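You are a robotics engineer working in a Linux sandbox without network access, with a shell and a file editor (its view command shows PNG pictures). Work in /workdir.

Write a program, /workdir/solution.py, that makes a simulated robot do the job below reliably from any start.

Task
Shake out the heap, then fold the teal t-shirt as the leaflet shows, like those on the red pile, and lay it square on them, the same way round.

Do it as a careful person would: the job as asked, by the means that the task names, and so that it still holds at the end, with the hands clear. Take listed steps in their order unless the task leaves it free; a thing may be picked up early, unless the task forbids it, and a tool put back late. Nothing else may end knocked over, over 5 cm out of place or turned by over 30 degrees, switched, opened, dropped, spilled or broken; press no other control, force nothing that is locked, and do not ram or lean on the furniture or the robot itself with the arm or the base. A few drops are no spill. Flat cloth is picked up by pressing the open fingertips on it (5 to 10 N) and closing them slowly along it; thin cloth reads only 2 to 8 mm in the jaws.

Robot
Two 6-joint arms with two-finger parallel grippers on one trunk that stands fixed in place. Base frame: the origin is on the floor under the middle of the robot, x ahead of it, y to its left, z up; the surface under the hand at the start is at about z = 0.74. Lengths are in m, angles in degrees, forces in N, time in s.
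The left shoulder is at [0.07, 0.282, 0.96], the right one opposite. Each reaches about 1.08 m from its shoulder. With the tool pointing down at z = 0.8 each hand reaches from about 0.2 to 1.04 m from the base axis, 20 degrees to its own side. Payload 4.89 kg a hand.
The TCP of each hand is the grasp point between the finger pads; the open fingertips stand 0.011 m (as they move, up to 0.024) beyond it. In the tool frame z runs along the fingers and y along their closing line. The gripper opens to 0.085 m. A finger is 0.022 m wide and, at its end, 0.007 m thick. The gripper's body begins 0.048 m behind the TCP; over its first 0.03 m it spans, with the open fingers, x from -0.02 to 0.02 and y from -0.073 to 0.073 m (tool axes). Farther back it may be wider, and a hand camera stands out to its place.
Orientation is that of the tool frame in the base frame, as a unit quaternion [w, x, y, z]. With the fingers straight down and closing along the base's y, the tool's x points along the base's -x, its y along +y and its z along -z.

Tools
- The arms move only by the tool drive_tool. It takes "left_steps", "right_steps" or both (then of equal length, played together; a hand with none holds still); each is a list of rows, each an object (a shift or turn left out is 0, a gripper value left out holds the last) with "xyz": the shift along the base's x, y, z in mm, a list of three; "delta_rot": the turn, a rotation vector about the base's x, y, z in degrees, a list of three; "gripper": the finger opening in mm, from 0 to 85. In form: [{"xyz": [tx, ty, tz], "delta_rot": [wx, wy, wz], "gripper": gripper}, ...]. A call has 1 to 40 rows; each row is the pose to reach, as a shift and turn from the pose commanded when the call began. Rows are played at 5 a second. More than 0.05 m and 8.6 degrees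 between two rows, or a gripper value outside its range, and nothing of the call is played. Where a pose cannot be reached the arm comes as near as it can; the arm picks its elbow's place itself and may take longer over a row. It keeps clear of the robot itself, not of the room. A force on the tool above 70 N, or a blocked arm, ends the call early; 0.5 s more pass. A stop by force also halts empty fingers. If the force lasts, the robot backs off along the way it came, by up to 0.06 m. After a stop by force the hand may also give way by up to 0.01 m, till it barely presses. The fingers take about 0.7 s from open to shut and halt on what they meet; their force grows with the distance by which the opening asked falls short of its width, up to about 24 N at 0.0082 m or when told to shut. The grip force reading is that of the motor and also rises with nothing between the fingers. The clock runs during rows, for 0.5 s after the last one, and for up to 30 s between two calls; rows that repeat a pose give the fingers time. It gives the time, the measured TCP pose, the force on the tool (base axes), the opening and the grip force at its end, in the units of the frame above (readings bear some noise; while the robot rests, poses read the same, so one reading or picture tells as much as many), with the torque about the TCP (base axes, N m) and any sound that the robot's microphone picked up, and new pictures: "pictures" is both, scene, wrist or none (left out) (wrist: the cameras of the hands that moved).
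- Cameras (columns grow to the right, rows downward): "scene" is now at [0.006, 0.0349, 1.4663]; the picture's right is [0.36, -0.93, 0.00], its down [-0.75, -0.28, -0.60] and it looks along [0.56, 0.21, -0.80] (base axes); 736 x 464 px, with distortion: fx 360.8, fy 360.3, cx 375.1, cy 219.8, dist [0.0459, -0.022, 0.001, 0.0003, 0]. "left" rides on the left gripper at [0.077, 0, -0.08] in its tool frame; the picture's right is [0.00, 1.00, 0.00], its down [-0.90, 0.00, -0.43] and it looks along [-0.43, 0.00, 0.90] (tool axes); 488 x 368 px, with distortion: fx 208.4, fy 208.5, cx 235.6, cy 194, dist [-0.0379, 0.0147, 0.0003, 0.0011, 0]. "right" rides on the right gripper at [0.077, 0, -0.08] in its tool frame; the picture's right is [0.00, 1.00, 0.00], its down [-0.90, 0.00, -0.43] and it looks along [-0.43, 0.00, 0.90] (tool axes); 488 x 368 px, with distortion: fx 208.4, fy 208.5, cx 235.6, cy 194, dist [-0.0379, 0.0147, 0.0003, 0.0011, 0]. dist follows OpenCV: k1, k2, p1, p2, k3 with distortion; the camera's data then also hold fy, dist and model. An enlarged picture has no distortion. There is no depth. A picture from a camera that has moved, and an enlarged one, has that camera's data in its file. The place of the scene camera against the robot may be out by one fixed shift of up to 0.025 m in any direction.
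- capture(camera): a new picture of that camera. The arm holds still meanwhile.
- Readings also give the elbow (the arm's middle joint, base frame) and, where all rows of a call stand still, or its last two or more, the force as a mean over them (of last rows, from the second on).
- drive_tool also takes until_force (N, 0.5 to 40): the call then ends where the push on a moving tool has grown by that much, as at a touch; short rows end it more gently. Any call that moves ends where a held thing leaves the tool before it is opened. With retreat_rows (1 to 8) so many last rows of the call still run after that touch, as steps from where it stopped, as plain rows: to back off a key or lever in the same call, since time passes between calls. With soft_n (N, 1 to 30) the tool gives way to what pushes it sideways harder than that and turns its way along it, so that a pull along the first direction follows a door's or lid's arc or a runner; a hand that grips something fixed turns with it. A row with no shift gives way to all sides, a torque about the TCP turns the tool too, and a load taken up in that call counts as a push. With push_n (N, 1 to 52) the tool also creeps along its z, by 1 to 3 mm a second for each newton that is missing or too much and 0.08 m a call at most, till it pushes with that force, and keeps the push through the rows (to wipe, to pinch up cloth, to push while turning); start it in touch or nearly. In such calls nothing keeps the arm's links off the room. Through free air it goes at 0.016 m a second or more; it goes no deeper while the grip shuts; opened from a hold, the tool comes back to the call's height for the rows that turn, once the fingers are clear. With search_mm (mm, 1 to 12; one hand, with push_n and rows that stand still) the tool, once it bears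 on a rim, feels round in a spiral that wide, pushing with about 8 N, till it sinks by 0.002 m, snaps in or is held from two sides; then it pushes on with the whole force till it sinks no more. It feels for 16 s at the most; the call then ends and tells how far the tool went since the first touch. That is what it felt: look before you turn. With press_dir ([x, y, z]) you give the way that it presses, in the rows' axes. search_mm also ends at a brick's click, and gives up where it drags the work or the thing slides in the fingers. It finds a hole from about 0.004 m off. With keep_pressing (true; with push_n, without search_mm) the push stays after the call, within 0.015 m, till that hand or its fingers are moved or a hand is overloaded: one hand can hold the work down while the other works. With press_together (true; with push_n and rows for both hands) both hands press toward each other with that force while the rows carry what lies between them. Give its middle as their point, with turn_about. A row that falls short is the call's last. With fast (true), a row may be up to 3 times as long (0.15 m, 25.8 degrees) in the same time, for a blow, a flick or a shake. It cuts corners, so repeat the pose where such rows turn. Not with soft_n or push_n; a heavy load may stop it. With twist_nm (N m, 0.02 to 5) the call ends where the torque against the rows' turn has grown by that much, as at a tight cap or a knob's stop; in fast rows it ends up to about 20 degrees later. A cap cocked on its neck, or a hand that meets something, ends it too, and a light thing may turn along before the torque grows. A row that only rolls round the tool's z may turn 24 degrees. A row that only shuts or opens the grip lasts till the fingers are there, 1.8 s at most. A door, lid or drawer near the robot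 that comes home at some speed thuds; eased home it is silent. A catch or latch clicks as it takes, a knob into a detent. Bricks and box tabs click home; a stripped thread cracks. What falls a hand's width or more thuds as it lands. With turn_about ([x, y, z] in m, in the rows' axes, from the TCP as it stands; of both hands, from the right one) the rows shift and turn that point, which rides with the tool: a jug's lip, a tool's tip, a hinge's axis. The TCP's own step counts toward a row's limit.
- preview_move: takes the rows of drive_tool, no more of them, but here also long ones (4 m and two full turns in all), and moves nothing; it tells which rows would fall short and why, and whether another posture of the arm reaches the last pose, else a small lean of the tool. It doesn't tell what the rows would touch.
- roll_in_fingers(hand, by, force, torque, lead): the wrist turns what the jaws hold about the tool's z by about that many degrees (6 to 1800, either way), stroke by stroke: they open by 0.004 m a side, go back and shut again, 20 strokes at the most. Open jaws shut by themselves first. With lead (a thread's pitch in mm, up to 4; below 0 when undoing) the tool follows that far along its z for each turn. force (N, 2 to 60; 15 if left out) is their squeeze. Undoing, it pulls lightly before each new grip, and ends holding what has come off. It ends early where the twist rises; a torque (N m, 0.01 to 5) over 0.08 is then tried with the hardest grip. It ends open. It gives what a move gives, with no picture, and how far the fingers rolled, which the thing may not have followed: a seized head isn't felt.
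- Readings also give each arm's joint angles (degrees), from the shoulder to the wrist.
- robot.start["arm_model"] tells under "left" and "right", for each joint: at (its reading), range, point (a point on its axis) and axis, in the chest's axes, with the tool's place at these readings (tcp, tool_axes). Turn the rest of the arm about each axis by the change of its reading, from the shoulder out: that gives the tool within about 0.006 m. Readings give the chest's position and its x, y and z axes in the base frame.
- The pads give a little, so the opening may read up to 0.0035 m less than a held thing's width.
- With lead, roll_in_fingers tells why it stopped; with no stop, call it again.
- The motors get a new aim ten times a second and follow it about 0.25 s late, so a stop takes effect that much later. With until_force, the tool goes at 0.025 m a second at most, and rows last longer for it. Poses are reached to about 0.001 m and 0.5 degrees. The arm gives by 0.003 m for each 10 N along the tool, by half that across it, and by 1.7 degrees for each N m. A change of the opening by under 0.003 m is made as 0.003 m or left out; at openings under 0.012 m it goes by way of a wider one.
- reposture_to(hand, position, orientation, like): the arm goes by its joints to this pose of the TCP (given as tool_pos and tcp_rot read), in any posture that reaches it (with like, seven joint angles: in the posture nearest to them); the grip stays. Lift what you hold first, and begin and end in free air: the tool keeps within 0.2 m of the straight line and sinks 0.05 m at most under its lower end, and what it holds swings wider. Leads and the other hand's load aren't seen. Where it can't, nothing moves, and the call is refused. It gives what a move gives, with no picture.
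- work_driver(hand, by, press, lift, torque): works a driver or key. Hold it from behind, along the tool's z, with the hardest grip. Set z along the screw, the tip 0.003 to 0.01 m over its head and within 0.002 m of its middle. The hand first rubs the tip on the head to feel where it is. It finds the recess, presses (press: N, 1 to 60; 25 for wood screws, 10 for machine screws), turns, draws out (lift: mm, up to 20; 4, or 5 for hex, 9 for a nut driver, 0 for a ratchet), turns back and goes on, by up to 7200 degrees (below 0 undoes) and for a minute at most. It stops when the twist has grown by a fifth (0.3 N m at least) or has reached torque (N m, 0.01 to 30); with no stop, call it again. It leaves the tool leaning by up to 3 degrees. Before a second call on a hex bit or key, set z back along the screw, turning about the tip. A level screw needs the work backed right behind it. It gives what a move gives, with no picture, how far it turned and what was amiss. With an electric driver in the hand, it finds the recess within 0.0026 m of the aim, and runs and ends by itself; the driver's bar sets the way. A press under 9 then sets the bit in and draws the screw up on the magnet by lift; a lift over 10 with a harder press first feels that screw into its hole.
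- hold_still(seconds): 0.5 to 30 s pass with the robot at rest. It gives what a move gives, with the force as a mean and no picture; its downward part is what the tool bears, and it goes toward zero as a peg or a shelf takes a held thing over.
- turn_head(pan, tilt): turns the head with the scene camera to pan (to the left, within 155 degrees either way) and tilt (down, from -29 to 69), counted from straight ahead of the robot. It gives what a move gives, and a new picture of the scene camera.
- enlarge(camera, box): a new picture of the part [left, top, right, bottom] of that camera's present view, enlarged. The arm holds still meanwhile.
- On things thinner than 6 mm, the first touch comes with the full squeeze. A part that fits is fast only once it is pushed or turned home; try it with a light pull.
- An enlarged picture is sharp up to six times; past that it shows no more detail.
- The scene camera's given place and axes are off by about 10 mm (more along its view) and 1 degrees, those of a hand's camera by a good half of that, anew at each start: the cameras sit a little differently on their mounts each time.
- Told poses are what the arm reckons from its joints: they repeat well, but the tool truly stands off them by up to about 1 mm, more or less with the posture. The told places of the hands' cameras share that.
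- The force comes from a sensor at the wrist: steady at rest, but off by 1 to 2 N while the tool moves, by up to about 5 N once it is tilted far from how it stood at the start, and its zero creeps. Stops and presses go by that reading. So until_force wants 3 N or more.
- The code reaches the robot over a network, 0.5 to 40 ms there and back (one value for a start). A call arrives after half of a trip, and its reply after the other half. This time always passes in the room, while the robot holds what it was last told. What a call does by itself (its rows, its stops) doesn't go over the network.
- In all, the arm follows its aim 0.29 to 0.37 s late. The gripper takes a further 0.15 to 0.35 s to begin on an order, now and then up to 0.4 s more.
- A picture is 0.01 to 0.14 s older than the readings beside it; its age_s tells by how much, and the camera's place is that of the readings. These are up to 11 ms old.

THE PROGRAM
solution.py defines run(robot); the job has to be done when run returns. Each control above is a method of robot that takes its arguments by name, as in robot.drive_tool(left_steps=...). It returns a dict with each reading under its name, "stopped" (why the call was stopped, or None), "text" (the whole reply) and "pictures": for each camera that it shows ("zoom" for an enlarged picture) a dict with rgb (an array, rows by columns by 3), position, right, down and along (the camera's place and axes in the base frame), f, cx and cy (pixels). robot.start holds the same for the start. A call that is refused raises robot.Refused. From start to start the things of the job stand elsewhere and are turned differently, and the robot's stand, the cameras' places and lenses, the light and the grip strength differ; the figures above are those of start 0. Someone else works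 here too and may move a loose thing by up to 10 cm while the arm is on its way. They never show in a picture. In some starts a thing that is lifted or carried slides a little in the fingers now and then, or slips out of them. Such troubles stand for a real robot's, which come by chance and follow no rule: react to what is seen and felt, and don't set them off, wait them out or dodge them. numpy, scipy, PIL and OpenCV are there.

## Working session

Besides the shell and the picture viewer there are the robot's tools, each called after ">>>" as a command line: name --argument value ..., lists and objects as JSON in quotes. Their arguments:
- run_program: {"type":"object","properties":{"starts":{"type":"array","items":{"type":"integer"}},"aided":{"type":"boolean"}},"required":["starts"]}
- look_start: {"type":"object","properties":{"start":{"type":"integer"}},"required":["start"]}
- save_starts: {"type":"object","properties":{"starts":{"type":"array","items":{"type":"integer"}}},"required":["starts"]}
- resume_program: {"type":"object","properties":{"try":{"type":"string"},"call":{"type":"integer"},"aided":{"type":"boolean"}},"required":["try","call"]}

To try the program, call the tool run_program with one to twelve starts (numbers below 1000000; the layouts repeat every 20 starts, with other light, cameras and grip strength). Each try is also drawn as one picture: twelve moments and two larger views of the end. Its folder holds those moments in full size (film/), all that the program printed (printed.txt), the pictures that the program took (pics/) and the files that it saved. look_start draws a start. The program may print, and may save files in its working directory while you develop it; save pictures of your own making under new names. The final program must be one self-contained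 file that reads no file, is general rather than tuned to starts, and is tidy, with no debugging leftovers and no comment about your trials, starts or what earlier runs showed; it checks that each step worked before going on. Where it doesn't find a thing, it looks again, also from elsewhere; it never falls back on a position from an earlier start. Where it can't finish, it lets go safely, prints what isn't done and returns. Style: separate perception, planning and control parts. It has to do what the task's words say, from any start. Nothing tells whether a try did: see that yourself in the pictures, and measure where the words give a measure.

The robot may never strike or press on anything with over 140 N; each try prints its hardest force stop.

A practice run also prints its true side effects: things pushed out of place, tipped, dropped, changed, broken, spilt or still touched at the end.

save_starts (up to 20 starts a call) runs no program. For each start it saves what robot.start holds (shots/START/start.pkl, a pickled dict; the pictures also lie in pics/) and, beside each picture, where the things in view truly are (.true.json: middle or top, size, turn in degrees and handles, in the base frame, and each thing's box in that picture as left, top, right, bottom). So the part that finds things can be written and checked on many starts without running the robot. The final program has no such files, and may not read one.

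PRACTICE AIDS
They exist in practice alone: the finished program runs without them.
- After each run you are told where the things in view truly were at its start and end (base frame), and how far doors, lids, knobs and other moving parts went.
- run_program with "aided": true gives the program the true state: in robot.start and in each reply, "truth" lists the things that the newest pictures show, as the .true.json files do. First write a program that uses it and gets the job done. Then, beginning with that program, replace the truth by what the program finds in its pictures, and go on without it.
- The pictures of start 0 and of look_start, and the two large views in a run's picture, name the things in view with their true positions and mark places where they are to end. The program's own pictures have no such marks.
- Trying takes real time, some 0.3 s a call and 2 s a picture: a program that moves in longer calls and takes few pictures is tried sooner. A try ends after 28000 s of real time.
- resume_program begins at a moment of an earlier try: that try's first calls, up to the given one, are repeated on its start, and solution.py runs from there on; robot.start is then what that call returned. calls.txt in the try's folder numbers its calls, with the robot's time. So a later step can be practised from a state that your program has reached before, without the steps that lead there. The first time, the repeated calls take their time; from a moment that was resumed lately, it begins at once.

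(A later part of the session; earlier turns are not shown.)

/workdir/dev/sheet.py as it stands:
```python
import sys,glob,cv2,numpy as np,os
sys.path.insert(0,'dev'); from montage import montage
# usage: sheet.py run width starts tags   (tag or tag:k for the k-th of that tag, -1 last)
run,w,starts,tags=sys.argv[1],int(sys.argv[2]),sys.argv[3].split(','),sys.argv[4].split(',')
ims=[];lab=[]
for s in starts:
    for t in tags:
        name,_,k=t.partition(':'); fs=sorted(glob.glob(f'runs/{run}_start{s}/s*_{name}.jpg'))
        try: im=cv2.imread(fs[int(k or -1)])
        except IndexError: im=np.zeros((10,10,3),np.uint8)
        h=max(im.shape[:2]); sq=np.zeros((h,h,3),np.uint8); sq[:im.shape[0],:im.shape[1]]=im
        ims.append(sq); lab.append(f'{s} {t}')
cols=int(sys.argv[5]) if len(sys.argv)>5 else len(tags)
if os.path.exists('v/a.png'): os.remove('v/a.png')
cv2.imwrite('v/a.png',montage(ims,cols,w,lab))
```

```bash
cd /workdir; cat dev/wrap.py dev/var.py dev/build.sh dev/hook.py; ls runs/020_start100; grep -i leant runs/020_start100/log.txt | cut -c1-250 | head; for s in 100 107 109 111 118 127 138 104; do echo == $s; grep -E "ONPILE|POINTS|!!" runs/020_start$s/log.txt | cut -c1-220; done
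```

```text
# ---- development only: tracing
class TimeUp(BaseException): pass
def _trace(cls,name,before=None,after=None):
    f=getattr(cls,name)
    def g(self,*a,**k):
        log('>',name,*[x for x in a if isinstance(x,(int,float,str))])
        if before: before(self,*a,**k)
        try: r=f(self,*a,**k)
        except Trouble as e: log('!!',name,e); raise
        if after: after(self,r,*a,**k)
        return r
    setattr(cls,name,g)
_STAGE=['heap']
def _stage(n): return lambda *a,**k:_STAGE.__setitem__(0,n)
def _looked(s,o,*a,**k):
    small=_STAGE[0] in('packet','twist'); snap(_STAGE[0],s.view,middle_of(o),0.16 if small else 0.33,0.75 if small else 0.743); log('  area %.3f'%area_of(o),middle_of(o),'print %.3f'%print_share(s.view))
_trace(Job,'look',after=_looked)
_trace(Job,'survey',after=lambda s,r:log('  cal',s.eyes.error*1000,s.scene.table,'pile left',s.scene.pile[:,1].max(),'leaflet left',s.scene.leaflet[:,1].max(initial=-1),'ridge',s.scene.leaflet_face[11]))
for n,t in(('find_two_ends','trail'),('lay_by_corners','spread'),('lay_by_hem','flat'),('fold_side','side'),('draw_right','slid'),('fold_hem','packet'),('stroke_hem','packet'),('swing_round','twist'),('let_go','heap')): _trace(Job,n,before=_stage(t))
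_trace(Job,'step')
_fp=fit_pattern
def fit_pattern(o,f,a):
    r=_fp(o,f,a); log('  fit',f,'misfit %.4f tucked %s'%(r.misfit,r.tucked),r.frame.origin,round(r.frame.angle,1)); return r
_trace(Job,'as_packet',after=lambda s,b,o:log('  ',fit_box(o,s.heading),'beyond %.3f'%fit_box(o,s.heading).beyond(o),'crease %.3f'%crease_share(s.view,fit_box(o,s.heading)),bool(b)))
_trace(Job,'hang',after=lambda s,r,x,depth,*a:(log('  span',r),snap('curtain',s.eyes.around([over((x,spread_line(s.scene)+d),h) for d in(-.3,.3) for h in(0,depth+.12)]))))
_trace(Job,'scoop_up',after=lambda s,r,b:(log('  ',r),snap('held',s.eyes.around([over(c,0.02) for c in replace(b,length=.3,width=.34).corners()]))))
_trace(Job,'measure',after=lambda s,r,spot,mask,h:(snap('end' if mask is teal_mask else 'pile',s.view,spot,0.16,TABLE_Z+h),log('  ',[fit_box(o,collar_heading(o) if mask is red_mask else s.pile.frame.angle) for o in r],print_share(s.view)),mask is teal_mask and log('  POINTS',[collar_points(o,s.pile.frame) for o in r],'EXT',(np.mean([[s.pile.frame.local(o).min(0),s.pile.frame.local(o).max(0)] for o in r],0).T.ravel()*1000).round())))
def _pile_view(s,tag,h=0.06):
    v=s.eyes.around([over(c,z) for c in replace(s.pile,length=.27,width=.24).corners() for z in(0.03,h)]); snap(tag,v); t=s.arms.robot.teal()
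    if t: log('  ONPILE',tag,'box',(s.pile.frame.local(np.array(t['corners']))*1000).round().tolist(),'neck',(s.pile.frame.local(np.array(t['neck']))*1000).round(),'hem',(s.pile.frame.local(np.array(t['own_corners'][:2]))*1000).round().tolist(),'top',t['top_z'])
_trace(Job,'slip_out',before=lambda s:_pile_view(s,'laid'),after=lambda s,r:_pile_view(s,'slipped'))
_trace(Job,'inspect',before=lambda s,p:(_pile_view(s,'endhead'),log('  PILE',s.pile)))
def _hanging(s):
    c=np.mean([s.arms.pose(h).tip for h in HANDS],0); v=s.eyes.around([c+(0,d,z) for d in(-.2,.2) for z in(.1,-.3)]); snap('hanging',v)
    import pickle; pickle.dump((v.picture,s.eyes.error,[s.arms.pose(h).tip for h in HANDS]),open(f'hang{_NS[0]}.pkl','wb'))
def _peek(s,tag):
    c=np.mean([s.arms.pose(h).tip for h in HANDS],0); snap(tag,s.eyes.around([over(c[:2]+d,z) for d in((-.22,-.15),(-.22,.15),(.08,.15),(.08,-.15)) for z in(0,.05)]))
_rw=release_way; _fold=Job.fold
def _fold2(s,flaps,*a):
    _fold(s,flaps,*a)
    if s.folds==3 and globals().get('PEEK'): _peek(s,'released')
Job.fold=_fold2
_trace(Job,'choose_lay',before=lambda s,h:_hanging(s),after=lambda s,r,h:log('  LAY u %.3f toward %.0f'%(s.pile.frame.local(r[1]['left'][0].tip)[0]+LAY_END,wrap(azimuth(-r[1]['left'][0].rot.apply([0,0,1]))-s.pile.frame.angle))))
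_tp=Job.turn_onto_pile
def _once(s,p):
    try: _tp(s,p)
    except Spoiled as e:
        log('!! turn',e)
        if ONCE: raise TimeUp()
        raise
Job.turn_onto_pile=_once
_run=run
def run(robot):
    robot=Spy(robot); k=layout(robot); V=dict(COMMON,**VAR.get(k,{})); log(k,V); robot.cap=V.pop('cap',1e9); globals().update(V)
    try: _run(robot)
    except TimeUp: log('TIME UP')
    except Exception:
        import traceback; log(traceback.format_exc())
    log('END')
COMMON=dict(ONCE=False,cap=400)
BACK=(-.005,0,.005,.01,.014,.018,.018,.014,.01,.006,.006)
VAR={k:dict(SCOOP_INSIDE=BACK) for k in(0,2,9,11,18)}
cd /workdir; cat src/[a-z]_*.py dev/hook.py dev/wrap.py dev/var.py > solution.py; python -m py_compile solution.py

# ---- development only: logging
import time as _time, builtins as _b
_LOG=open('log.txt','w'); _T0=_time.time()
def log(*a):
    np.set_printoptions(precision=3,suppress=True,linewidth=200)
    _b.print(*a,file=_LOG,flush=True)
class Spy:
    def __init__(s,r): s._r=r; s.start=r.start; s.Refused=r.Refused; s.truth=r.start.get('truth'); s.n=0; s.t=0; s.cap=1e9
    def __getattr__(s,name):
        f=getattr(s._r,name)
        def call(**kw):
            if s.t>s.cap: raise TimeUp()
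            r=f(**kw); s.n+=1; s.t=r.get('time_s',s.t)
            if r.get('truth'): s.truth=r['truth']
            if 'left_tool_pos' in r:
                extra=[x[:230] for x in r['text'].split('\n') if not x.startswith(('left_','right_','chest','head','time_s','left joints','right joints'))]
                log(f"  #{s.n} {name[:5]} t={r['time_s']} r={_time.time()-_T0:.0f}",*[f"{h[0]}{np.round(r[h+'_tool_pos'],3).tolist()} F{r[h+'_ft_force']} o{r[h+'_opening']*1000:.1f} g{r[h+'_grip_force']}" for h in HANDS if h+'_steps' in kw],*(['>>']+extra if extra else []))
            elif name=='preview_move': log(f'  #{s.n} preview',r['text'][:400].replace('\n',' | '))
            else:
                t=s.teal() if r.get('truth') else None
                log(f'  #{s.n} {name}',*([ 'TRUE',t['own_corners'],t['neck'],'top',t['top_z'],'open',t['lies_open'],'box',t['corners']] if t else []))
            return r
        return call
    def teal(s):
        for t in s.truth or []:
            if t['name'].startswith('teal'): return t
PILES=[(.479,-.232,30),(.461,-.497,-13),(.378,-.339,11),(.354,-.37,-4),(.452,-.239,31),(.46,-.363,3),(.396,-.538,6),(.479,-.402,-23),(.363,-.369,-1),(.43,-.471,-27),(.364,-.341,-5),(.41,-.237,-18),(.448,-.404,-1),(.389,-.342,20),(.538,-.348,17),(.411,-.362,-9),(.453,-.395,25),(.56,-.374,30),(.365,-.373,-16),(.401,-.394,-4)]
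def layout(robot):
    reds=[t['centre'] for t in robot.start.get('truth') or [] if 'red' in t['name'] and t['centre'][2]>0.76]
    return int(np.argmin(np.linalg.norm(np.array(PILES)[:,:2]-reds[0][:2],axis=1))) if reds else -1
_NS=[0]
def snap(tag,view,centre=None,half=0.3,z=0.745,marks=(),lines=()):
    _NS[0]+=1
    if centre is None: im=view.rgb[...,::-1].copy()
    else:
        res=2*half/480; X,Y=np.meshgrid(centre[0]+half-np.arange(480)*res,centre[1]+half-np.arange(480)*res,indexing='ij')
        uv=view.project(np.stack([X,Y,np.full_like(X,z)],-1)).astype(np.float32)
        im=cv2.remap(view.rgb,uv[...,0],uv[...,1],cv2.INTER_CUBIC)[...,::-1].copy()
        px=lambda p:np.round((np.array(centre[:2])+half-np.asarray(p)[...,:2])[...,::-1]/res).astype(np.int32)
        for m in marks: cv2.circle(im,tuple(int(v) for v in px(m)),3,(0,0,255),1)
        for l in lines: cv2.polylines(im,[px(l)],True,(255,0,255),1)
    cv2.imwrite(f's{_NS[0]:02d}_{tag}.jpg',im,[cv2.IMWRITE_JPEG_QUALITY,93])
calls.txt
film
film.png
hang18.pkl
log.txt
pics
printed.txt
s01_heap.jpg
s02_trail.jpg
s03_trail.jpg
s04_curtain.jpg
s05_spread.jpg
s06_curtain.jpg
s07_flat.jpg
s08_side.jpg
s09_slid.jpg
s10_side.jpg
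s11_packet.jpg
s12_packet.jpg
s13_packet.jpg
s14_twist.jpg
s15_pile.jpg
s16_twist.jpg
s17_held.jpg
s18_hanging.jpg
s19_laid.jpg
s20_slipped.jpg
s21_end.jpg
s22_end.jpg
s23_end.jpg
s24_end.jpg
s25_endhead.jpg
solution.py
  #139 drive t=216.8 r=2339 l[0.474, 0.161, 0.777] F[1.3, 1.2, 3.2] o41.4 g0.0 r[0.52, -0.006, 0.778] F[-0.1, 6.0, 11.5] o42.2 g0.0 >> the right forearm leant on something, up to 4 N
== 100
  ONPILE laid box [[-97.0, 107.0], [-98.0, -90.0], [65.0, -78.0], [89.0, 63.0]] neck [ 66. -24.] hem [[66.0, 57.0], [73.0, -53.0]] top 0.858
  ONPILE slipped box [[-98.0, 108.0], [-98.0, -90.0], [70.0, -88.0], [65.0, 83.0]] neck [ 65. -23.] hem [[65.0, 56.0], [77.0, -53.0]] top 0.847
  POINTS [array([ 0.012, -0.008]), array([ 0.026, -0.074])] EXT [-106.   98.  -91.  105.]
  POINTS [array([ 0.01, -0.01]), array([ 0.024, -0.074])] EXT [-106.   99.  -91.  105.]
  POINTS [array([ 0.008, -0.008]), array([ 0.022, -0.076])] EXT [-106.   99.  -92.  105.]
  POINTS [array([ 0.012, -0.01 ]), array([ 0.022, -0.074])] EXT [-106.   99.  -92.  106.]
  ONPILE endhead box [[-99.0, 108.0], [-99.0, -89.0], [75.0, -85.0], [99.0, 58.0]] neck [ 81. -29.] hem [[66.0, 67.0], [78.0, -54.0]] top 0.823
== 107
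  ONPILE laid box [[-107.0, -103.0], [98.0, -82.0], [103.0, 81.0], [-105.0, 96.0]] neck [95. -3.] hem [[79.0, 66.0], [72.0, -50.0]] top 0.817
  ONPILE slipped box [[-108.0, -103.0], [96.0, -82.0], [104.0, 80.0], [-107.0, 97.0]] neck [95. -4.] hem [[78.0, 63.0], [72.0, -46.0]] top 0.816
  POINTS [array([ 0.046, -0.062]), array([ 0.038, -0.074])] EXT [-119.  116. -111.  110.]
  POINTS [array([ 0.048, -0.052]), array([ 0.038, -0.062])] EXT [-119.  116. -111.  110.]
  ONPILE endhead box [[-107.0, -103.0], [98.0, -83.0], [105.0, 83.0], [-108.0, 96.0]] neck [99. -6.] hem [[80.0, 62.0], [71.0, -41.0]] top 0.816
== 109
  ONPILE laid box [[-110.0, -87.0], [85.0, -79.0], [79.0, 97.0], [-107.0, 103.0]] neck [ 73. -14.] hem [[81.0, 58.0], [72.0, -46.0]] top 0.828
  ONPILE slipped box [[-111.0, -88.0], [87.0, -80.0], [83.0, 86.0], [-107.0, 103.0]] neck [ 75. -17.] hem [[82.0, 52.0], [72.0, -48.0]] top 0.824
  POINTS [array([ 0.042, -0.032]), array([ 0.04 , -0.034])] EXT [-113.  100.  -98.   99.]
  POINTS [array([ 0.044, -0.046]), array([ 0.046, -0.044])] EXT [-113.  102.  -99.   99.]
  ONPILE endhead box [[-111.0, -88.0], [84.0, -97.0], [96.0, 85.0], [-107.0, 103.0]] neck [91. -3.] hem [[84.0, 58.0], [71.0, -53.0]] top 0.816
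== 111
  ONPILE laid box [[-104.0, -106.0], [96.0, -79.0], [96.0, 80.0], [-99.0, 92.0]] neck [92. -3.] hem [[73.0, 63.0], [67.0, -45.0]] top 0.824
  ONPILE slipped box [[-105.0, -106.0], [101.0, -79.0], [67.0, 108.0], [-100.0, 92.0]] neck [95.  0.] hem [[70.0, 64.0], [63.0, -37.0]] top 0.82
  POINTS [array([ 0.036, -0.05 ]), array([ 0.044, -0.046])] EXT [-108.  117. -105.  107.]
  ONPILE endhead box [[-105.0, -106.0], [107.0, -88.0], [98.0, 83.0], [-100.0, 91.0]] neck [106.   1.] hem [[71.0, 65.0], [64.0, -38.0]] top 0.817
== 118
  ONPILE laid box [[-89.0, -90.0], [85.0, -80.0], [75.0, 102.0], [-101.0, 109.0]] neck [85. -1.] hem [[76.0, 46.0], [76.0, -51.0]] top 0.828
  ONPILE slipped box [[-91.0, -90.0], [86.0, -79.0], [80.0, 100.0], [-102.0, 109.0]] neck [83.  0.] hem [[75.0, 47.0], [75.0, -44.0]] top 0.828
  POINTS [array([ 0.048, -0.034]), array([ 0.056, -0.026])] EXT [-113.  107. -102.  120.]
  POINTS [array([ 0.048, -0.044]), array([ 0.054, -0.036])] EXT [-113.  109. -103.  119.]
  ONPILE endhead box [[-93.0, -90.0], [81.0, -92.0], [94.0, 89.0], [-102.0, 109.0]] neck [87. -0.] hem [[76.0, 47.0], [75.0, -47.0]] top 0.827
== 127
  ONPILE laid box [[-102.0, -100.0], [93.0, -86.0], [103.0, 68.0], [-107.0, 99.0]] neck [86. -6.] hem [[62.0, 63.0], [61.0, -61.0]] top 0.825
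  ONPILE slipped box [[-96.0, -108.0], [99.0, -86.0], [104.0, 70.0], [-107.0, 99.0]] neck [88. -5.] hem [[64.0, 63.0], [59.0, -61.0]] top 0.822
  POINTS [array([ 0.06 , -0.058]), array([ 0.066, -0.046])] EXT [-110.  114. -104.  101.]
  ONPILE endhead box [[-96.0, -108.0], [99.0, -97.0], [104.0, 77.0], [-107.0, 99.0]] neck [94. -5.] hem [[64.0, 65.0], [59.0, -62.0]] top 0.82
== 138
  ONPILE laid box [[-93.0, -94.0], [89.0, -74.0], [67.0, 105.0], [-98.0, 105.0]] neck [ 77. -12.] hem [[80.0, 53.0], [71.0, -79.0]] top 0.831
  ONPILE slipped box [[-97.0, -91.0], [70.0, -112.0], [80.0, 98.0], [-98.0, 105.0]] neck [ 73. -17.] hem [[78.0, 42.0], [70.0, -80.0]] top 0.827
  POINTS [array([ 0.034, -0.028]), array([ 0.038, -0.022])] EXT [-106.  105. -113.  107.]
  POINTS [array([ 0.038, -0.038]), array([ 0.038, -0.036])] EXT [-106.  106. -113.  107.]
  POINTS [array([ 0.042, -0.042]), array([ 0.044, -0.042])] EXT [-106.  107. -113.  107.]
  ONPILE endhead box [[-98.0, -90.0], [70.0, -115.0], [87.0, 96.0], [-98.0, 105.0]] neck [86. -5.] hem [[79.0, 47.0], [72.0, -84.0]] top 0.818
== 104
  ONPILE laid box [[-106.0, 108.0], [-107.0, -93.0], [59.0, -97.0], [82.0, 92.0]] neck [ 67. -12.] hem [[76.0, 40.0], [77.0, -65.0]] top 0.82
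  ONPILE slipped box [[-100.0, 107.0], [-108.0, -93.0], [63.0, -106.0], [87.0, 76.0]] neck [ 63. -18.] hem [[77.0, 20.0], [80.0, -66.0]] top 0.818
  POINTS [array([ 0.018, -0.054]), array([ 0.028, -0.042])] EXT [-117.   94. -110.  103.]
  POINTS [array([ 0.036, -0.056]), array([ 0.046, -0.046])] EXT [-117.   96. -110.  103.]
  ONPILE endhead box [[-102.0, 105.0], [-109.0, -94.0], [59.0, -112.0], [86.0, 85.0]] neck [84. -6.] hem [[79.0, 31.0], [81.0, -66.0]] top 0.817
!! inspect the shirt did not lie square on the pile
!! turn the shirt did not lie square on the pile
!! step the shirt did not lie square on the pile
```

```bash
cd /workdir; python dev/sheet.py 020 300 100,107,109,111,118,127,138,104 hanging,laid,slipped,end:-1 4
```

```text
(no output)
```

View /workdir/v/a.png

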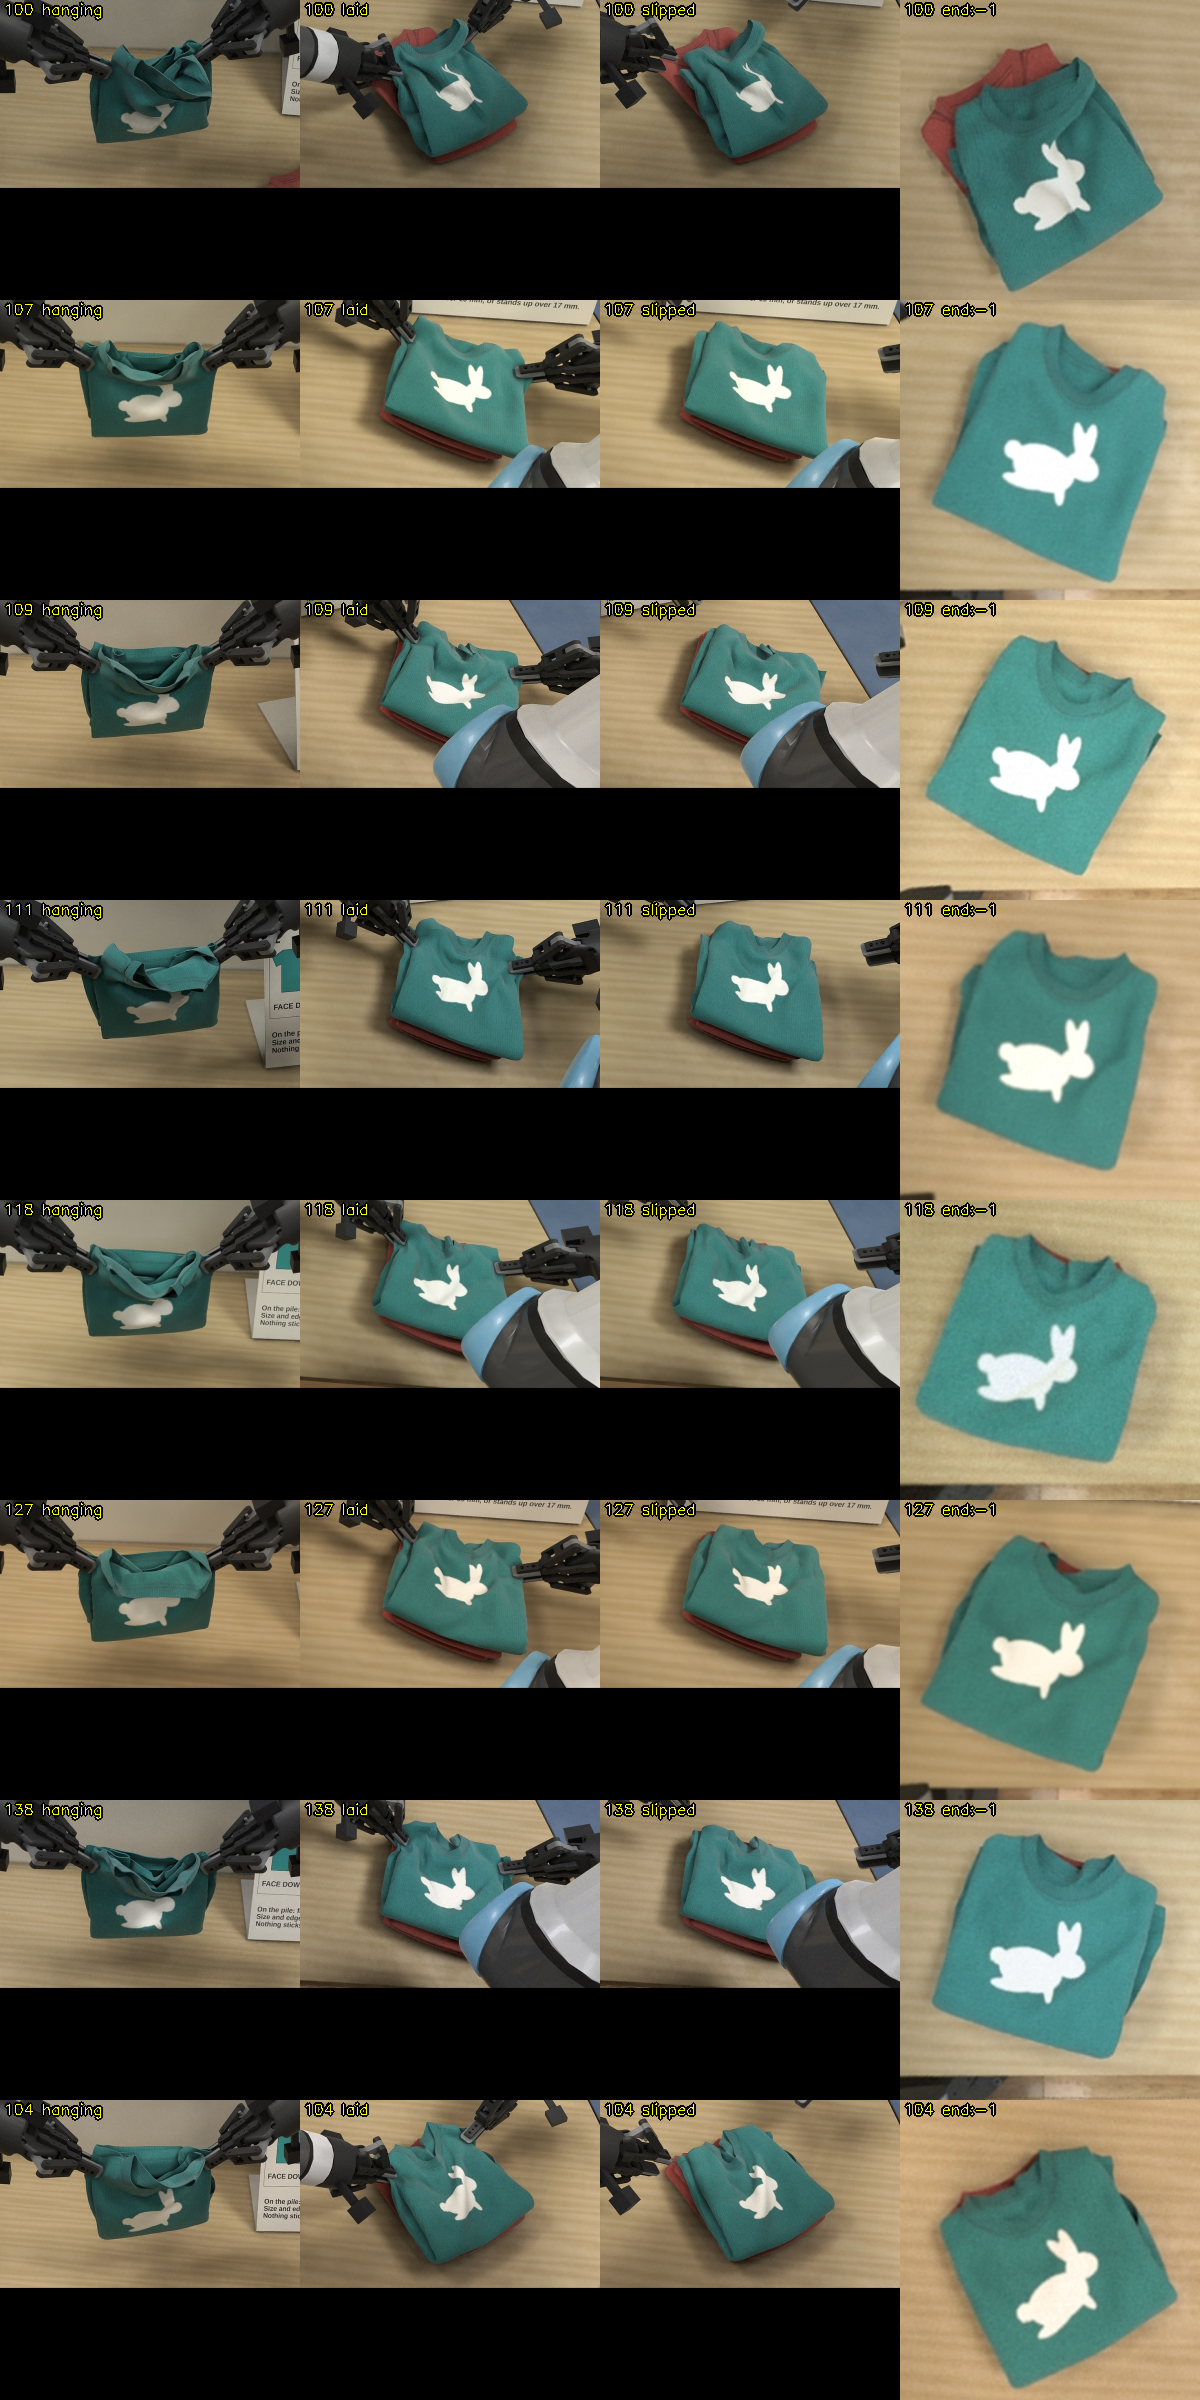

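```bash
cd /workdir; for s in 100 104 107; do echo == $s; awk '/> scoop_up/{p=1} /> measure/{if(p&&q)exit} /slip_out/{q=1} p' runs/020_start$s/log.txt | cut -c1-260; done
```

```text
== 100
> scoop_up
  #136 drive t=211.9 r=2298 l[0.464, 0.179, 0.835] F[1.4, 1.3, 3.2] o41.4 g0.0 r[0.518, -0.029, 0.834] F[0.1, 0.7, -1.2] o42.6 g0.0
  #137 drive t=213.0 r=2300 l[0.464, 0.18, 0.781] F[1.4, 1.0, 3.4] o41.4 g0.1 r[0.518, -0.029, 0.784] F[-0.9, 1.1, 9.0] o42.6 g0.0
  #138 drive t=214.0 r=2305 l[0.464, 0.179, 0.78] F[0.6, 1.2, 3.0] o41.4 g0.0 r[0.518, -0.028, 0.785] F[0.7, 2.1, 4.0] o42.6 g0.1 >> stopped in row 1 (right hand): the force on the tool changed by as much as was asked; the commanded pose now lies on the row's 
  #139 drive t=216.8 r=2339 l[0.474, 0.161, 0.777] F[1.3, 1.2, 3.2] o41.4 g0.0 r[0.52, -0.006, 0.778] F[-0.1, 6.0, 11.5] o42.2 g0.0 >> the right forearm leant on something, up to 4 N
  #140 drive t=218.3 r=2362 l[0.475, 0.161, 0.778] F[1.1, 0.8, 3.1] o5.7 g42.6 r[0.52, -0.009, 0.778] F[-1.4, -1.0, 7.1] o3.0 g42.8
  #141 drive t=218.9 r=2374 l[0.475, 0.161, 0.778] F[1.4, 1.1, 3.2] o5.7 g42.5 r[0.52, -0.008, 0.777] F[0.1, 4.6, 4.1] o3.0 g42.9 >> stopped in row 1 (right hand): the force on the tool changed by as much as was asked; the commanded pose now lies on the row's 
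  #142 drive t=219.8 r=2390 l[0.475, 0.158, 0.777] F[1.1, 1.3, 3.4] o5.7 g42.9 r[0.52, -0.006, 0.777] F[0.5, 2.4, 5.2] o3.0 g42.9
   (Frame(origin=array([0.65 , 0.118]), angle=np.float64(15.162443892378178)), Hold(half=np.float64(0.06586667359964088), depth=np.float64(0.15311237668534106)))
  #143 enlarge TRUE [[0.463, 0.127, 0.76], [0.487, 0.015, 0.766], [0.531, 0.126, 0.747], [0.545, 0.026, 0.756]] [0.433, 0.064, 0.742] top 0.779 open 0.27 box [[0.408, 0.114, 0.744], [0.436, 0.007, 0.742], [0.668, 0.02, 0.758], [0.621, 0.209, 0.746]]
  #144 drive t=223.0 r=2452 l[0.556, 0.181, 1.01] F[1.7, 1.2, 2.7] o5.3 g42.9 r[0.599, 0.016, 1.008] F[-0.1, 0.5, -1.2] o3.0 g42.5
> choose_lay
  #145 enlarge TRUE [[0.567, 0.144, 1.011], [0.578, 0.049, 1.019], [0.553, 0.13, 0.94], [0.599, 0.051, 0.955]] [0.521, 0.062, 1.011] top 1.044 open 0.1 box [[0.544, 0.2, 0.865], [0.512, 0.009, 0.995], [0.616, 0.017, 0.878], [0.568, 0.21, 0.864]]
  #146 preview every row is in reach
  LAY u 0.015 toward 75
  #147 drive t=227.7 r=2529 l[0.357, -0.206, 0.964] F[2.1, 1.3, 2.8] o4.9 g42.8 r[0.443, -0.351, 0.964] F[-0.2, 1.1, -0.8] o3.0 g42.3
  #148 drive t=230.3 r=2571 l[0.474, -0.134, 0.817] F[1.1, 0.6, 3.9] o4.9 g42.8 r[0.561, -0.281, 0.817] F[-0.3, 0.2, 0.4] o3.0 g42.9
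> slip_out
  #149 enlarge TRUE [[0.505, -0.149, 0.796], [0.567, -0.24, 0.809], [0.453, -0.209, 0.798], [0.503, -0.282, 0.789]] [0.547, -0.219, 0.808] top 0.858 open 0.25 box [[0.339, -0.189, 0.793], [0.439, -0.359, 0.782], [0.573, -0.266, 0.816], [0.522, -0.132, 0.793]]
  ONPILE laid box [[-97.0, 107.0], [-98.0, -90.0], [65.0, -78.0], [89.0, 63.0]] neck [ 66. -24.] hem [[66.0, 57.0], [73.0, -53.0]] top 0.858
  #150 drive t=231.8 r=2592 l[0.474, -0.135, 0.817] F[1.0, 1.0, 3.0] o22.0 g0.0 r[0.561, -0.281, 0.816] F[-0.2, 0.1, 0.4] o22.0 g0.1
  #151 drive t=234.4 r=2620 l[0.453, -0.078, 0.877] F[1.2, 1.2, 3.0] o22.0 g0.1 r[0.6, -0.327, 0.876] F[0.0, 0.0, -0.3] o22.0 g0.0
  #152 enlarge TRUE [[0.505, -0.151, 0.793], [0.571, -0.238, 0.795], [0.452, -0.209, 0.799], [0.503, -0.283, 0.789]] [0.545, -0.219, 0.797] top 0.847 open 0.25 box [[0.338, -0.189, 0.792], [0.439, -0.359, 0.779], [0.582, -0.272, 0.787], [0.491, -0.127, 0.797]]
  ONPILE slipped box [[-98.0, 108.0], [-98.0, -90.0], [70.0, -88.0], [65.0, 83.0]] neck [ 65. -23.] hem [[65.0, 56.0], [77.0, -53.0]] top 0.847
  #153 drive t=235.7 r=2627 l[0.51, -0.134, 0.859] F[1.2, 1.1, 4.2] o0.0 g34.4 r[0.579, -0.249, 0.858] F[-0.5, 0.1, -0.2] o0.0 g32.0
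  #154 drive t=240.7 r=2690 l[0.46, -0.154, 0.857] F[0.6, 1.5, 3.3] o0.0 g34.2 r[0.538, -0.285, 0.858] F[0.2, 0.3, -0.6] o0.0 g32.8
  #155 drive t=243.7 r=2695 l[0.551, 0.29, 1.225] F[0.0, -0.7, 0.4] o0.0 g34.8 r[0.55, -0.291, 1.224] F[-0.1, 0.1, -0.1] o0.0 g32.5
== 104
> scoop_up
  #141 drive t=223.7 r=2532 l[0.478, 0.187, 0.836] F[0.5, 0.6, -0.8] o42.4 g0.0 r[0.52, -0.032, 0.836] F[-2.7, -2.7, -0.6] o42.0 g0.1
  #142 drive t=225.0 r=2533 l[0.478, 0.186, 0.781] F[0.0, 0.7, -1.4] o42.4 g0.0 r[0.521, -0.032, 0.781] F[-1.8, -3.1, 0.2] o42.0 g0.0
  #143 drive t=226.2 r=2538 l[0.478, 0.186, 0.776] F[0.3, 0.8, -0.1] o42.0 g0.1 r[0.521, -0.032, 0.776] F[-2.3, -2.3, 0.2] o42.0 g0.1 >> stopped in row 1 (left hand): the force on the tool changed by as much as was asked; the commanded pose now lies on the row
  #144 drive t=227.7 r=2552 l[0.487, 0.167, 0.776] F[-0.2, 1.3, -0.5] o42.4 g0.1 r[0.522, -0.012, 0.776] F[-2.6, -3.1, -0.1] o42.0 g0.1
  #145 drive t=229.9 r=2582 l[0.488, 0.168, 0.776] F[0.4, 0.5, -0.5] o5.6 g38.4 r[0.522, -0.012, 0.776] F[-1.7, -2.3, 0.1] o6.0 g37.4
  #146 drive t=232.2 r=2616 l[0.486, 0.178, 0.776] F[0.5, -1.5, -1.2] o6.0 g37.4 r[0.525, -0.022, 0.776] F[-3.4, -0.6, -0.3] o6.0 g37.9
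  #147 drive t=233.1 r=2630 l[0.486, 0.176, 0.776] F[0.2, -0.4, -1.8] o5.6 g37.5 r[0.524, -0.02, 0.776] F[-1.6, -1.9, -0.9] o6.0 g38.4
   (Frame(origin=array([0.66 , 0.109]), angle=np.float64(11.119039397315959)), Hold(half=np.float64(0.08127771393106877), depth=np.float64(0.15344849681339742)))
  #148 enlarge TRUE [[0.462, 0.119, 0.748], [0.486, 0.013, 0.761], [0.547, 0.129, 0.751], [0.547, 0.037, 0.754]] [0.461, 0.072, 0.742] top 0.788 open 0.28 box [[0.46, 0.159, 0.779], [0.49, -0.013, 0.752], [0.676, 0.013, 0.76], [0.64, 0.201, 0.753]]
  #149 drive t=236.2 r=2682 l[0.567, 0.192, 1.01] F[1.2, -1.2, -1.4] o5.6 g37.2 r[0.606, -0.005, 1.01] F[-1.6, -0.9, -2.3] o5.6 g37.3
> choose_lay
  #150 enlarge TRUE [[0.566, 0.125, 1.021], [0.605, 0.044, 1.022], [0.576, 0.134, 0.931], [0.609, 0.06, 0.931]] [0.534, 0.076, 1.008] top 1.037 open 0.11 box [[0.547, 0.184, 0.917], [0.535, 0.024, 1.017], [0.641, 0.013, 0.863], [0.585, 0.2, 0.881]]
  #151 preview every row is in reach
  LAY u 0.015 toward 75
  #152 drive t=240.9 r=2778 l[0.321, -0.201, 0.964] F[2.1, -3.7, -0.8] o5.3 g38.4 r[0.422, -0.371, 0.965] F[-2.8, 2.8, -2.3] o5.6 g37.9
  #153 drive t=243.6 r=2832 l[0.438, -0.129, 0.817] F[2.0, -2.5, -0.4] o5.3 g38.3 r[0.541, -0.302, 0.816] F[-3.9, 1.9, -1.6] o5.6 g37.7
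> slip_out
  #154 enlarge TRUE [[0.494, -0.167, 0.802], [0.549, -0.256, 0.796], [0.415, -0.215, 0.794], [0.448, -0.28, 0.786]] [0.513, -0.216, 0.797] top 0.82 open 0.28 box [[0.303, -0.202, 0.786], [0.405, -0.375, 0.799], [0.55, -0.293, 0.813], [0.473, -0.119, 0.813]]
  ONPILE laid box [[-106.0, 108.0], [-107.0, -93.0], [59.0, -97.0], [82.0, 92.0]] neck [ 67. -12.] hem [[76.0, 40.0], [77.0, -65.0]] top 0.82
  #155 drive t=245.4 r=2857 l[0.439, -0.129, 0.817] F[0.3, 0.5, -0.9] o22.3 g0.1 r[0.543, -0.303, 0.816] F[-1.2, -2.7, -1.4] o22.3 g0.1
  #156 drive t=248.0 r=2872 l[0.416, -0.072, 0.876] F[0.1, 0.5, -1.1] o22.3 g0.0 r[0.582, -0.348, 0.876] F[-1.9, -2.5, -0.8] o22.3 g0.1
  #157 enlarge TRUE [[0.505, -0.183, 0.798], [0.552, -0.255, 0.791], [0.418, -0.217, 0.793], [0.449, -0.281, 0.786]] [0.513, -0.223, 0.787] top 0.818 open 0.28 box [[0.309, -0.199, 0.783], [0.404, -0.375, 0.798], [0.558, -0.299, 0.785], [0.485, -0.13, 0.783]]
  ONPILE slipped box [[-100.0, 107.0], [-108.0, -93.0], [63.0, -106.0], [87.0, 76.0]] neck [ 63. -18.] hem [[77.0, 20.0], [80.0, -66.0]] top 0.818
  #158 drive t=249.3 r=2875 l[0.482, -0.142, 0.859] F[0.0, 0.8, -1.1] o0.0 g28.5 r[0.551, -0.258, 0.858] F[-0.8, -2.5, -0.9] o0.0 g30.0
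  #159 drive t=254.4 r=2911 l[0.432, -0.162, 0.857] F[-0.1, 0.9, -1.4] o0.0 g27.6 r[0.51, -0.292, 0.858] F[-2.7, -1.9, -1.9] o0.0 g30.5
  #160 drive t=257.4 r=2914 l[0.551, 0.29, 1.224] F[0.4, 0.0, 0.6] o0.0 g27.7 r[0.549, -0.29, 1.224] F[-0.2, -0.8, -1.1] o0.0 g30.6
== 107
> scoop_up
  #169 drive t=273.6 r=3017 l[0.5, 0.135, 0.835] F[-1.7, -0.2, 0.9] o42.2 g0.0 r[0.507, -0.092, 0.835] F[-0.3, -0.1, -0.9] o42.8 g0.0
  #170 drive t=274.7 r=3019 l[0.499, 0.135, 0.78] F[-1.5, -0.2, 0.8] o42.2 g0.1 r[0.508, -0.091, 0.782] F[-0.2, 0.0, -0.7] o42.5 g0.1
  #171 drive t=275.9 r=3020 l[0.5, 0.134, 0.776] F[-1.8, -0.5, 0.8] o42.2 g0.1 r[0.508, -0.091, 0.776] F[-0.1, 0.1, -0.7] o42.5 g0.1 >> stopped in row 1 (right hand): the force on the tool changed by as much as was asked; the commanded pose now lies on the row
  #172 drive t=277.3 r=3028 l[0.505, 0.115, 0.776] F[-2.0, -0.1, 0.3] o42.2 g0.1 r[0.512, -0.07, 0.776] F[-0.4, 0.0, -0.4] o42.8 g0.0
  #173 drive t=279.3 r=3044 l[0.505, 0.115, 0.776] F[-1.9, -0.1, 0.5] o5.1 g21.3 r[0.512, -0.071, 0.776] F[-0.6, -0.2, -0.4] o6.5 g20.3
  #174 drive t=281.7 r=3073 l[0.505, 0.128, 0.776] F[-1.3, -2.3, 0.5] o5.1 g20.3 r[0.513, -0.084, 0.776] F[-0.3, 1.8, -0.6] o6.5 g20.8
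  #175 drive t=282.5 r=3084 l[0.506, 0.126, 0.776] F[-1.9, -1.0, 0.3] o5.1 g20.7 r[0.513, -0.081, 0.776] F[-0.6, 1.1, -0.6] o6.5 g20.9
   (Frame(origin=array([0.668, 0.028]), angle=np.float64(1.9499999999999886)), Hold(half=np.float64(0.08506637362582442), depth=np.float64(0.15355114405162973)))
  #176 enlarge TRUE [[0.479, 0.083, 0.761], [0.489, -0.029, 0.749], [0.541, 0.066, 0.749], [0.539, -0.027, 0.751]] [0.446, 0.019, 0.742] top 0.782 open 0.31 box [[0.447, 0.097, 0.756], [0.462, -0.068, 0.757], [0.668, -0.073, 0.749], [0.659, 0.123, 0.757]]
  #177 drive t=286.3 r=3125 l[0.589, 0.13, 1.009] F[-1.5, -1.6, -0.3] o4.8 g21.0 r[0.596, -0.079, 1.01] F[-0.4, 1.3, -0.9] o6.1 g20.9
> choose_lay
  #178 enlarge TRUE [[0.593, 0.078, 1.022], [0.583, -0.02, 1.012], [0.593, 0.064, 0.952], [0.6, -0.025, 0.957]] [0.527, 0.023, 1.018] top 1.047 open 0.1 box [[0.562, 0.118, 0.868], [0.589, -0.077, 0.909], [0.618, -0.075, 0.848], [0.596, 0.127, 0.923]]
  #179 preview every row is in reach
  LAY u 0.015 toward 75
  #180 drive t=290.9 r=3172 l[0.432, -0.272, 0.964] F[-1.1, -1.1, -0.4] o4.4 g20.5 r[0.354, -0.462, 0.965] F[0.8, 3.1, -0.8] o6.1 g20.1
  #181 drive t=293.5 r=3195 l[0.56, -0.322, 0.817] F[-1.7, -1.5, 0.2] o4.4 g20.5 r[0.48, -0.515, 0.816] F[0.6, 2.0, -0.6] o6.1 g20.3
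> slip_out
  #182 enlarge TRUE [[0.575, -0.37, 0.797], [0.524, -0.475, 0.799], [0.495, -0.366, 0.793], [0.458, -0.445, 0.793]] [0.563, -0.44, 0.784] top 0.817 open 0.3 box [[0.338, -0.455, 0.808], [0.536, -0.514, 0.806], [0.603, -0.366, 0.81], [0.416, -0.272, 0.802]]
  ONPILE laid box [[-107.0, -103.0], [98.0, -82.0], [103.0, 81.0], [-105.0, 96.0]] neck [95. -3.] hem [[79.0, 66.0], [72.0, -50.0]] top 0.817
  #183 drive t=294.7 r=3206 l[0.561, -0.322, 0.817] F[-1.0, 0.3, 0.0] o22.4 g0.0 r[0.48, -0.516, 0.816] F[-0.7, 0.3, -0.8] o22.1 g0.1
  #184 drive t=297.3 r=3216 l[0.593, -0.271, 0.877] F[-0.6, 0.5, -0.3] o22.4 g0.0 r[0.467, -0.574, 0.876] F[-0.1, -0.2, -0.8] o22.1 g0.1
  #185 enlarge TRUE [[0.573, -0.373, 0.787], [0.525, -0.471, 0.793], [0.495, -0.365, 0.793], [0.458, -0.444, 0.794]] [0.563, -0.441, 0.783] top 0.816 open 0.3 box [[0.337, -0.455, 0.806], [0.534, -0.513, 0.794], [0.603, -0.367, 0.792], [0.415, -0.271, 0.8]]
  ONPILE slipped box [[-108.0, -103.0], [96.0, -82.0], [104.0, 80.0], [-107.0, 97.0]] neck [95. -4.] hem [[78.0, 63.0], [72.0, -46.0]] top 0.816
  #186 drive t=299.4 r=3219 l[0.574, -0.369, 0.858] F[-0.9, 0.4, 0.1] o0.0 g14.8 r[0.523, -0.494, 0.858] F[-0.7, 0.0, -0.3] o0.0 g16.0
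  #187 drive t=304.4 r=3252 l[0.529, -0.34, 0.858] F[-0.5, 0.3, -0.4] o0.0 g14.8 r[0.47, -0.48, 0.858] F[-0.1, 0.1, -1.0] o0.0 g15.5
  #188 drive t=307.2 r=3256 l[0.551, 0.289, 1.224] F[-0.5, -0.4, -0.3] o0.0 g15.1 r[0.55, -0.291, 1.224] F[-0.5, -0.3, 0.4] o0.0 g16.8
```

```bash
cd /workdir; cat dev/sheet.py dev/flow.py; python dev/flow.py 020 100,102,104,107,109,111,115,118,120,127,131,138
```

```text
import sys,glob,cv2,numpy as np,os
sys.path.insert(0,'dev'); from montage import montage
# usage: sheet.py run width starts tags   (tag or tag:k for the k-th of that tag, -1 last)
run,w,starts,tags=sys.argv[1],int(sys.argv[2]),sys.argv[3].split(','),sys.argv[4].split(',')
ims=[];lab=[]
for s in starts:
    for t in tags:
        name,_,k=t.partition(':'); fs=sorted(glob.glob(f'runs/{run}_start{s}/s*_{name}.jpg'))
        try: im=cv2.imread(fs[int(k or -1)])
        except IndexError: im=np.zeros((10,10,3),np.uint8)
        h=max(im.shape[:2]); sq=np.zeros((h,h,3),np.uint8); sq[:im.shape[0],:im.shape[1]]=im
        ims.append(sq); lab.append(f'{s} {t}')
cols=int(sys.argv[5]) if len(sys.argv)>5 else len(tags)
if os.path.exists('v/a.png'): os.remove('v/a.png')
cv2.imwrite('v/a.png',montage(ims,cols,w,lab))
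import sys,re
run=sys.argv[1]
for s in sys.argv[2].split(','):
    t=0; out=[]
    for l in open(f'runs/{run}_start{s}/log.txt'):
        l=l.rstrip('\n'); m=re.search(r' t=([\d.]+) ',l)
        if m: t=float(m[1])
        if l.startswith('> ') and l[2:].split()[0] in('find_two_ends','lay_by_corners','lay_by_hem','fold_side','draw_right','fold_hem','stroke_hem','swing_round','scoop_up','inspect','let_go'): out.append('%s@%d'%({'find_two_ends':'ENDS','lay_by_corners':'corn','lay_by_hem':'HEM'}.get(l[2:].split()[0],l[2:].split()[0]),t))
        if l.startswith('> lay_by_hem hem corners'): out[-1]=out[-1].replace('HEM','HEMC')
        m=re.search(r'fit (\[.*?\]) misfit (\S+) tucked (\[.*?\])',l)
        if m and float(m[2])<0.04: out.append('(%s %.0f%s)'%(m[1].replace(' ',''),float(m[2])*1000,'' if m[3]=='[]' else ' T'+m[3].replace(' ','')))
        if l.startswith('!! step'): out.append('<<'+l[8:60]+'>>')
        if 'leant' in l: out.append('LEANT')
        if l.startswith('  Box(') or l.startswith('   Box('): out.append('(pk %.3fx%.3f %s)'%(*[float(x) for x in re.findall(r'(?:length|width)=np.float64\(([^)]*)\)',l)],l[l.index('beyond'):]))
        if 'Traceback' in l: out.append('CRASH')
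    print(s,' '.join(out),'end@%d'%t); print()
100 ENDS@11 corn@53 HEM@70 ([] 10 T[-1]) fold_side@96 ([1] 9 T[-1]) fold_side@117 draw_right@117 ([1] 13) fold_side@127 ([1,-1] 10) fold_hem@144 stroke_hem@167 (pk 0.241x0.187 beyond 0.008 crease 0.026 True) stroke_hem@174 (pk 0.237x0.189 beyond 0.006 crease 0.016 True) stroke_hem@182 (pk 0.212x0.189 beyond 0.006 crease 0.000 True) swing_round@189 (pk 0.244x0.185 beyond 0.007 crease 0.016 True) (pk 0.245x0.185 beyond 0.007 crease 0.016 True) scoop_up@207 LEANT inspect@304 end@304

102 ENDS@12 corn@57 corn@82 HEM@99 ([] 12 T[-1]) fold_side@131 ([1] 12) fold_side@151 ([1,-1] 14) fold_hem@172 stroke_hem@189 (pk 0.249x0.191 beyond 0.006 crease 0.037 True) stroke_hem@196 (pk 0.247x0.193 beyond 0.004 crease 0.019 True) stroke_hem@205 (pk 0.245x0.193 beyond 0.005 crease 0.008 True) swing_round@213 (pk 0.250x0.192 beyond 0.008 crease 0.036 False) ENDS@223 corn@271 HEMC@288 corn@325 HEM@342 ([] 23 T[1,-1]) HEM@372 end@400

104 ENDS@11 corn@54 corn@79 HEM@97 ([] 14 T[-1]) fold_side@126 ([1] 8 T[-1]) fold_side@147 draw_right@147 ([1] 11) fold_side@157 ([1,-1] 9) fold_hem@178 stroke_hem@197 (pk 0.226x0.191 beyond 0.005 crease 0.005 True) swing_round@203 (pk 0.228x0.192 beyond 0.007 crease 0.005 True) (pk 0.228x0.192 beyond 0.007 crease 0.005 True) scoop_up@220 inspect@281 <<the shirt did not lie square on the pile>> let_go@281 ENDS@284 corn@337 corn@364 HEM@384 end@402

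107 ENDS@10 corn@55 HEMC@71 corn@109 corn@134 HEM@152 ([] 13 T[-1]) fold_side@179 ([1] 10 T[-1]) fold_side@199 draw_right@199 ([1] 11) fold_side@209 ([1,-1] 14) fold_hem@231 stroke_hem@247 (pk 0.245x0.195 beyond 0.004 crease 0.006 True) swing_round@254 (pk 0.246x0.196 beyond 0.003 crease 0.008 True) (pk 0.246x0.196 beyond 0.003 crease 0.007 True) scoop_up@270 inspect@333 end@333

109 ENDS@11 corn@54 HEM@70 ([] 13) fold_side@100 ([1] 10) fold_side@120 ([1,-1] 9) fold_hem@144 stroke_hem@168 (pk 0.239x0.188 beyond 0.004 crease 0.000 True) swing_round@175 (pk 0.244x0.186 beyond 0.004 crease 0.016 True) stroke_hem@184 (pk 0.237x0.187 beyond 0.008 crease 0.000 True) swing_round@192 (pk 0.240x0.188 beyond 0.006 crease 0.002 True) (pk 0.241x0.188 beyond 0.006 crease 0.002 True) scoop_up@207 inspect@272 end@272

111 ENDS@10 corn@58 corn@82 HEM@100 ([] 14 T[-1]) fold_side@132 ([1] 13 T[-1]) fold_side@149 draw_right@149 ([1] 16) fold_side@158 ([1,-1] 13) fold_hem@180 stroke_hem@192 (pk 0.248x0.195 beyond 0.004 crease 0.034 True) stroke_hem@199 (pk 0.247x0.195 beyond 0.005 crease 0.002 True) swing_round@208 (pk 0.251x0.193 beyond 0.005 crease 0.036 True) stroke_hem@220 (pk 0.251x0.193 beyond 0.005 crease 0.022 True) (pk 0.251x0.193 beyond 0.006 crease 0.023 True) scoop_up@233 inspect@279 end@279

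115 ENDS@10 corn@56 ENDS@74 corn@125 corn@150 HEM@169 ([] 25) HEM@200 ([] 19 T[-1]) corn@242 HEM@258 ([] 22) HEM@288 ([] 16 T[1,-1]) fold_side@315 ([-1] 12 T[1]) fold_side@335 draw_right@335 ([-1] 16) fold_side@344 ([-1,1] 29) ENDS@365 end@400

118 ENDS@13 corn@57 HEM@74 ([] 15 T[-1]) fold_side@103 ([1] 15) fold_side@125 ([1,-1] 13) fold_hem@146 stroke_hem@160 (pk 0.232x0.193 beyond 0.011 crease 0.000 True) swing_round@166 (pk 0.238x0.192 beyond 0.009 crease 0.004 True) (pk 0.238x0.192 beyond 0.009 crease 0.005 True) scoop_up@183 inspect@246 end@246

120 ENDS@12 corn@57 HEM@74 ([] 16 T[1]) HEM@105 ([] 16 T[1]) fold_side@135 ([1] 16) fold_side@157 draw_right@157 ([1] 15) fold_side@165 ([1,-1] 18) fold_hem@188 stroke_hem@210 (pk 0.241x0.182 beyond 0.007 crease 0.003 True) swing_round@217 (pk 0.244x0.183 beyond 0.007 crease 0.021 True) stroke_hem@228 (pk 0.237x0.185 beyond 0.005 crease 0.000 True) swing_round@236 (pk 0.238x0.185 beyond 0.005 crease 0.000 True) (pk 0.238x0.185 beyond 0.005 crease 0.000 True) scoop_up@251 inspect@346 <<the shirt did not lie square on the pile>> let_go@346 ENDS@347 <<a hand did not get where it had to go>> let_go@384 corn@395 end@401

127 ENDS@12 corn@56 HEMC@73 corn@107 HEM@124 ([] 15 T[-1]) fold_side@155 ([1] 12 T[-1]) fold_side@176 draw_right@176 ([1] 15) fold_side@186 ([1,-1] 10) fold_hem@207 stroke_hem@224 (pk 0.255x0.185 beyond 0.008 crease 0.051 True) stroke_hem@231 (pk 0.249x0.189 beyond 0.008 crease 0.001 True) swing_round@238 (pk 0.254x0.192 beyond 0.006 crease 0.044 True) stroke_hem@248 (pk 0.253x0.193 beyond 0.006 crease 0.035 True) (pk 0.254x0.193 beyond 0.006 crease 0.034 True) scoop_up@262 inspect@306 end@306

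131 ENDS@12 corn@63 corn@87 HEM@104 ([] 12 T[-1]) fold_side@136 ([1] 32 T[-1]) HEMC@159 ENDS@191 corn@240 corn@266 HEMC@282 corn@321 HEMC@337 corn@378 HEMC@394 end@404

138 ENDS@13 corn@60 corn@88 HEM@103 ([] 15) fold_side@133 ([1] 13) fold_side@154 ([1,-1] 12) fold_hem@174 stroke_hem@191 (pk 0.239x0.194 beyond 0.005 crease 0.002 True) swing_round@197 (pk 0.245x0.194 beyond 0.004 crease 0.012 True) (pk 0.245x0.194 beyond 0.004 crease 0.012 True) stroke_hem@215 (pk 0.239x0.190 beyond 0.009 crease 0.002 True) swing_round@223 (pk 0.241x0.193 beyond 0.007 crease 0.018 True) stroke_hem@232 (pk 0.235x0.193 beyond 0.011 crease 0.000 True) swing_round@239 (pk 0.239x0.193 beyond 0.007 crease 0.005 True) scoop_up@249 inspect@329 end@329
```

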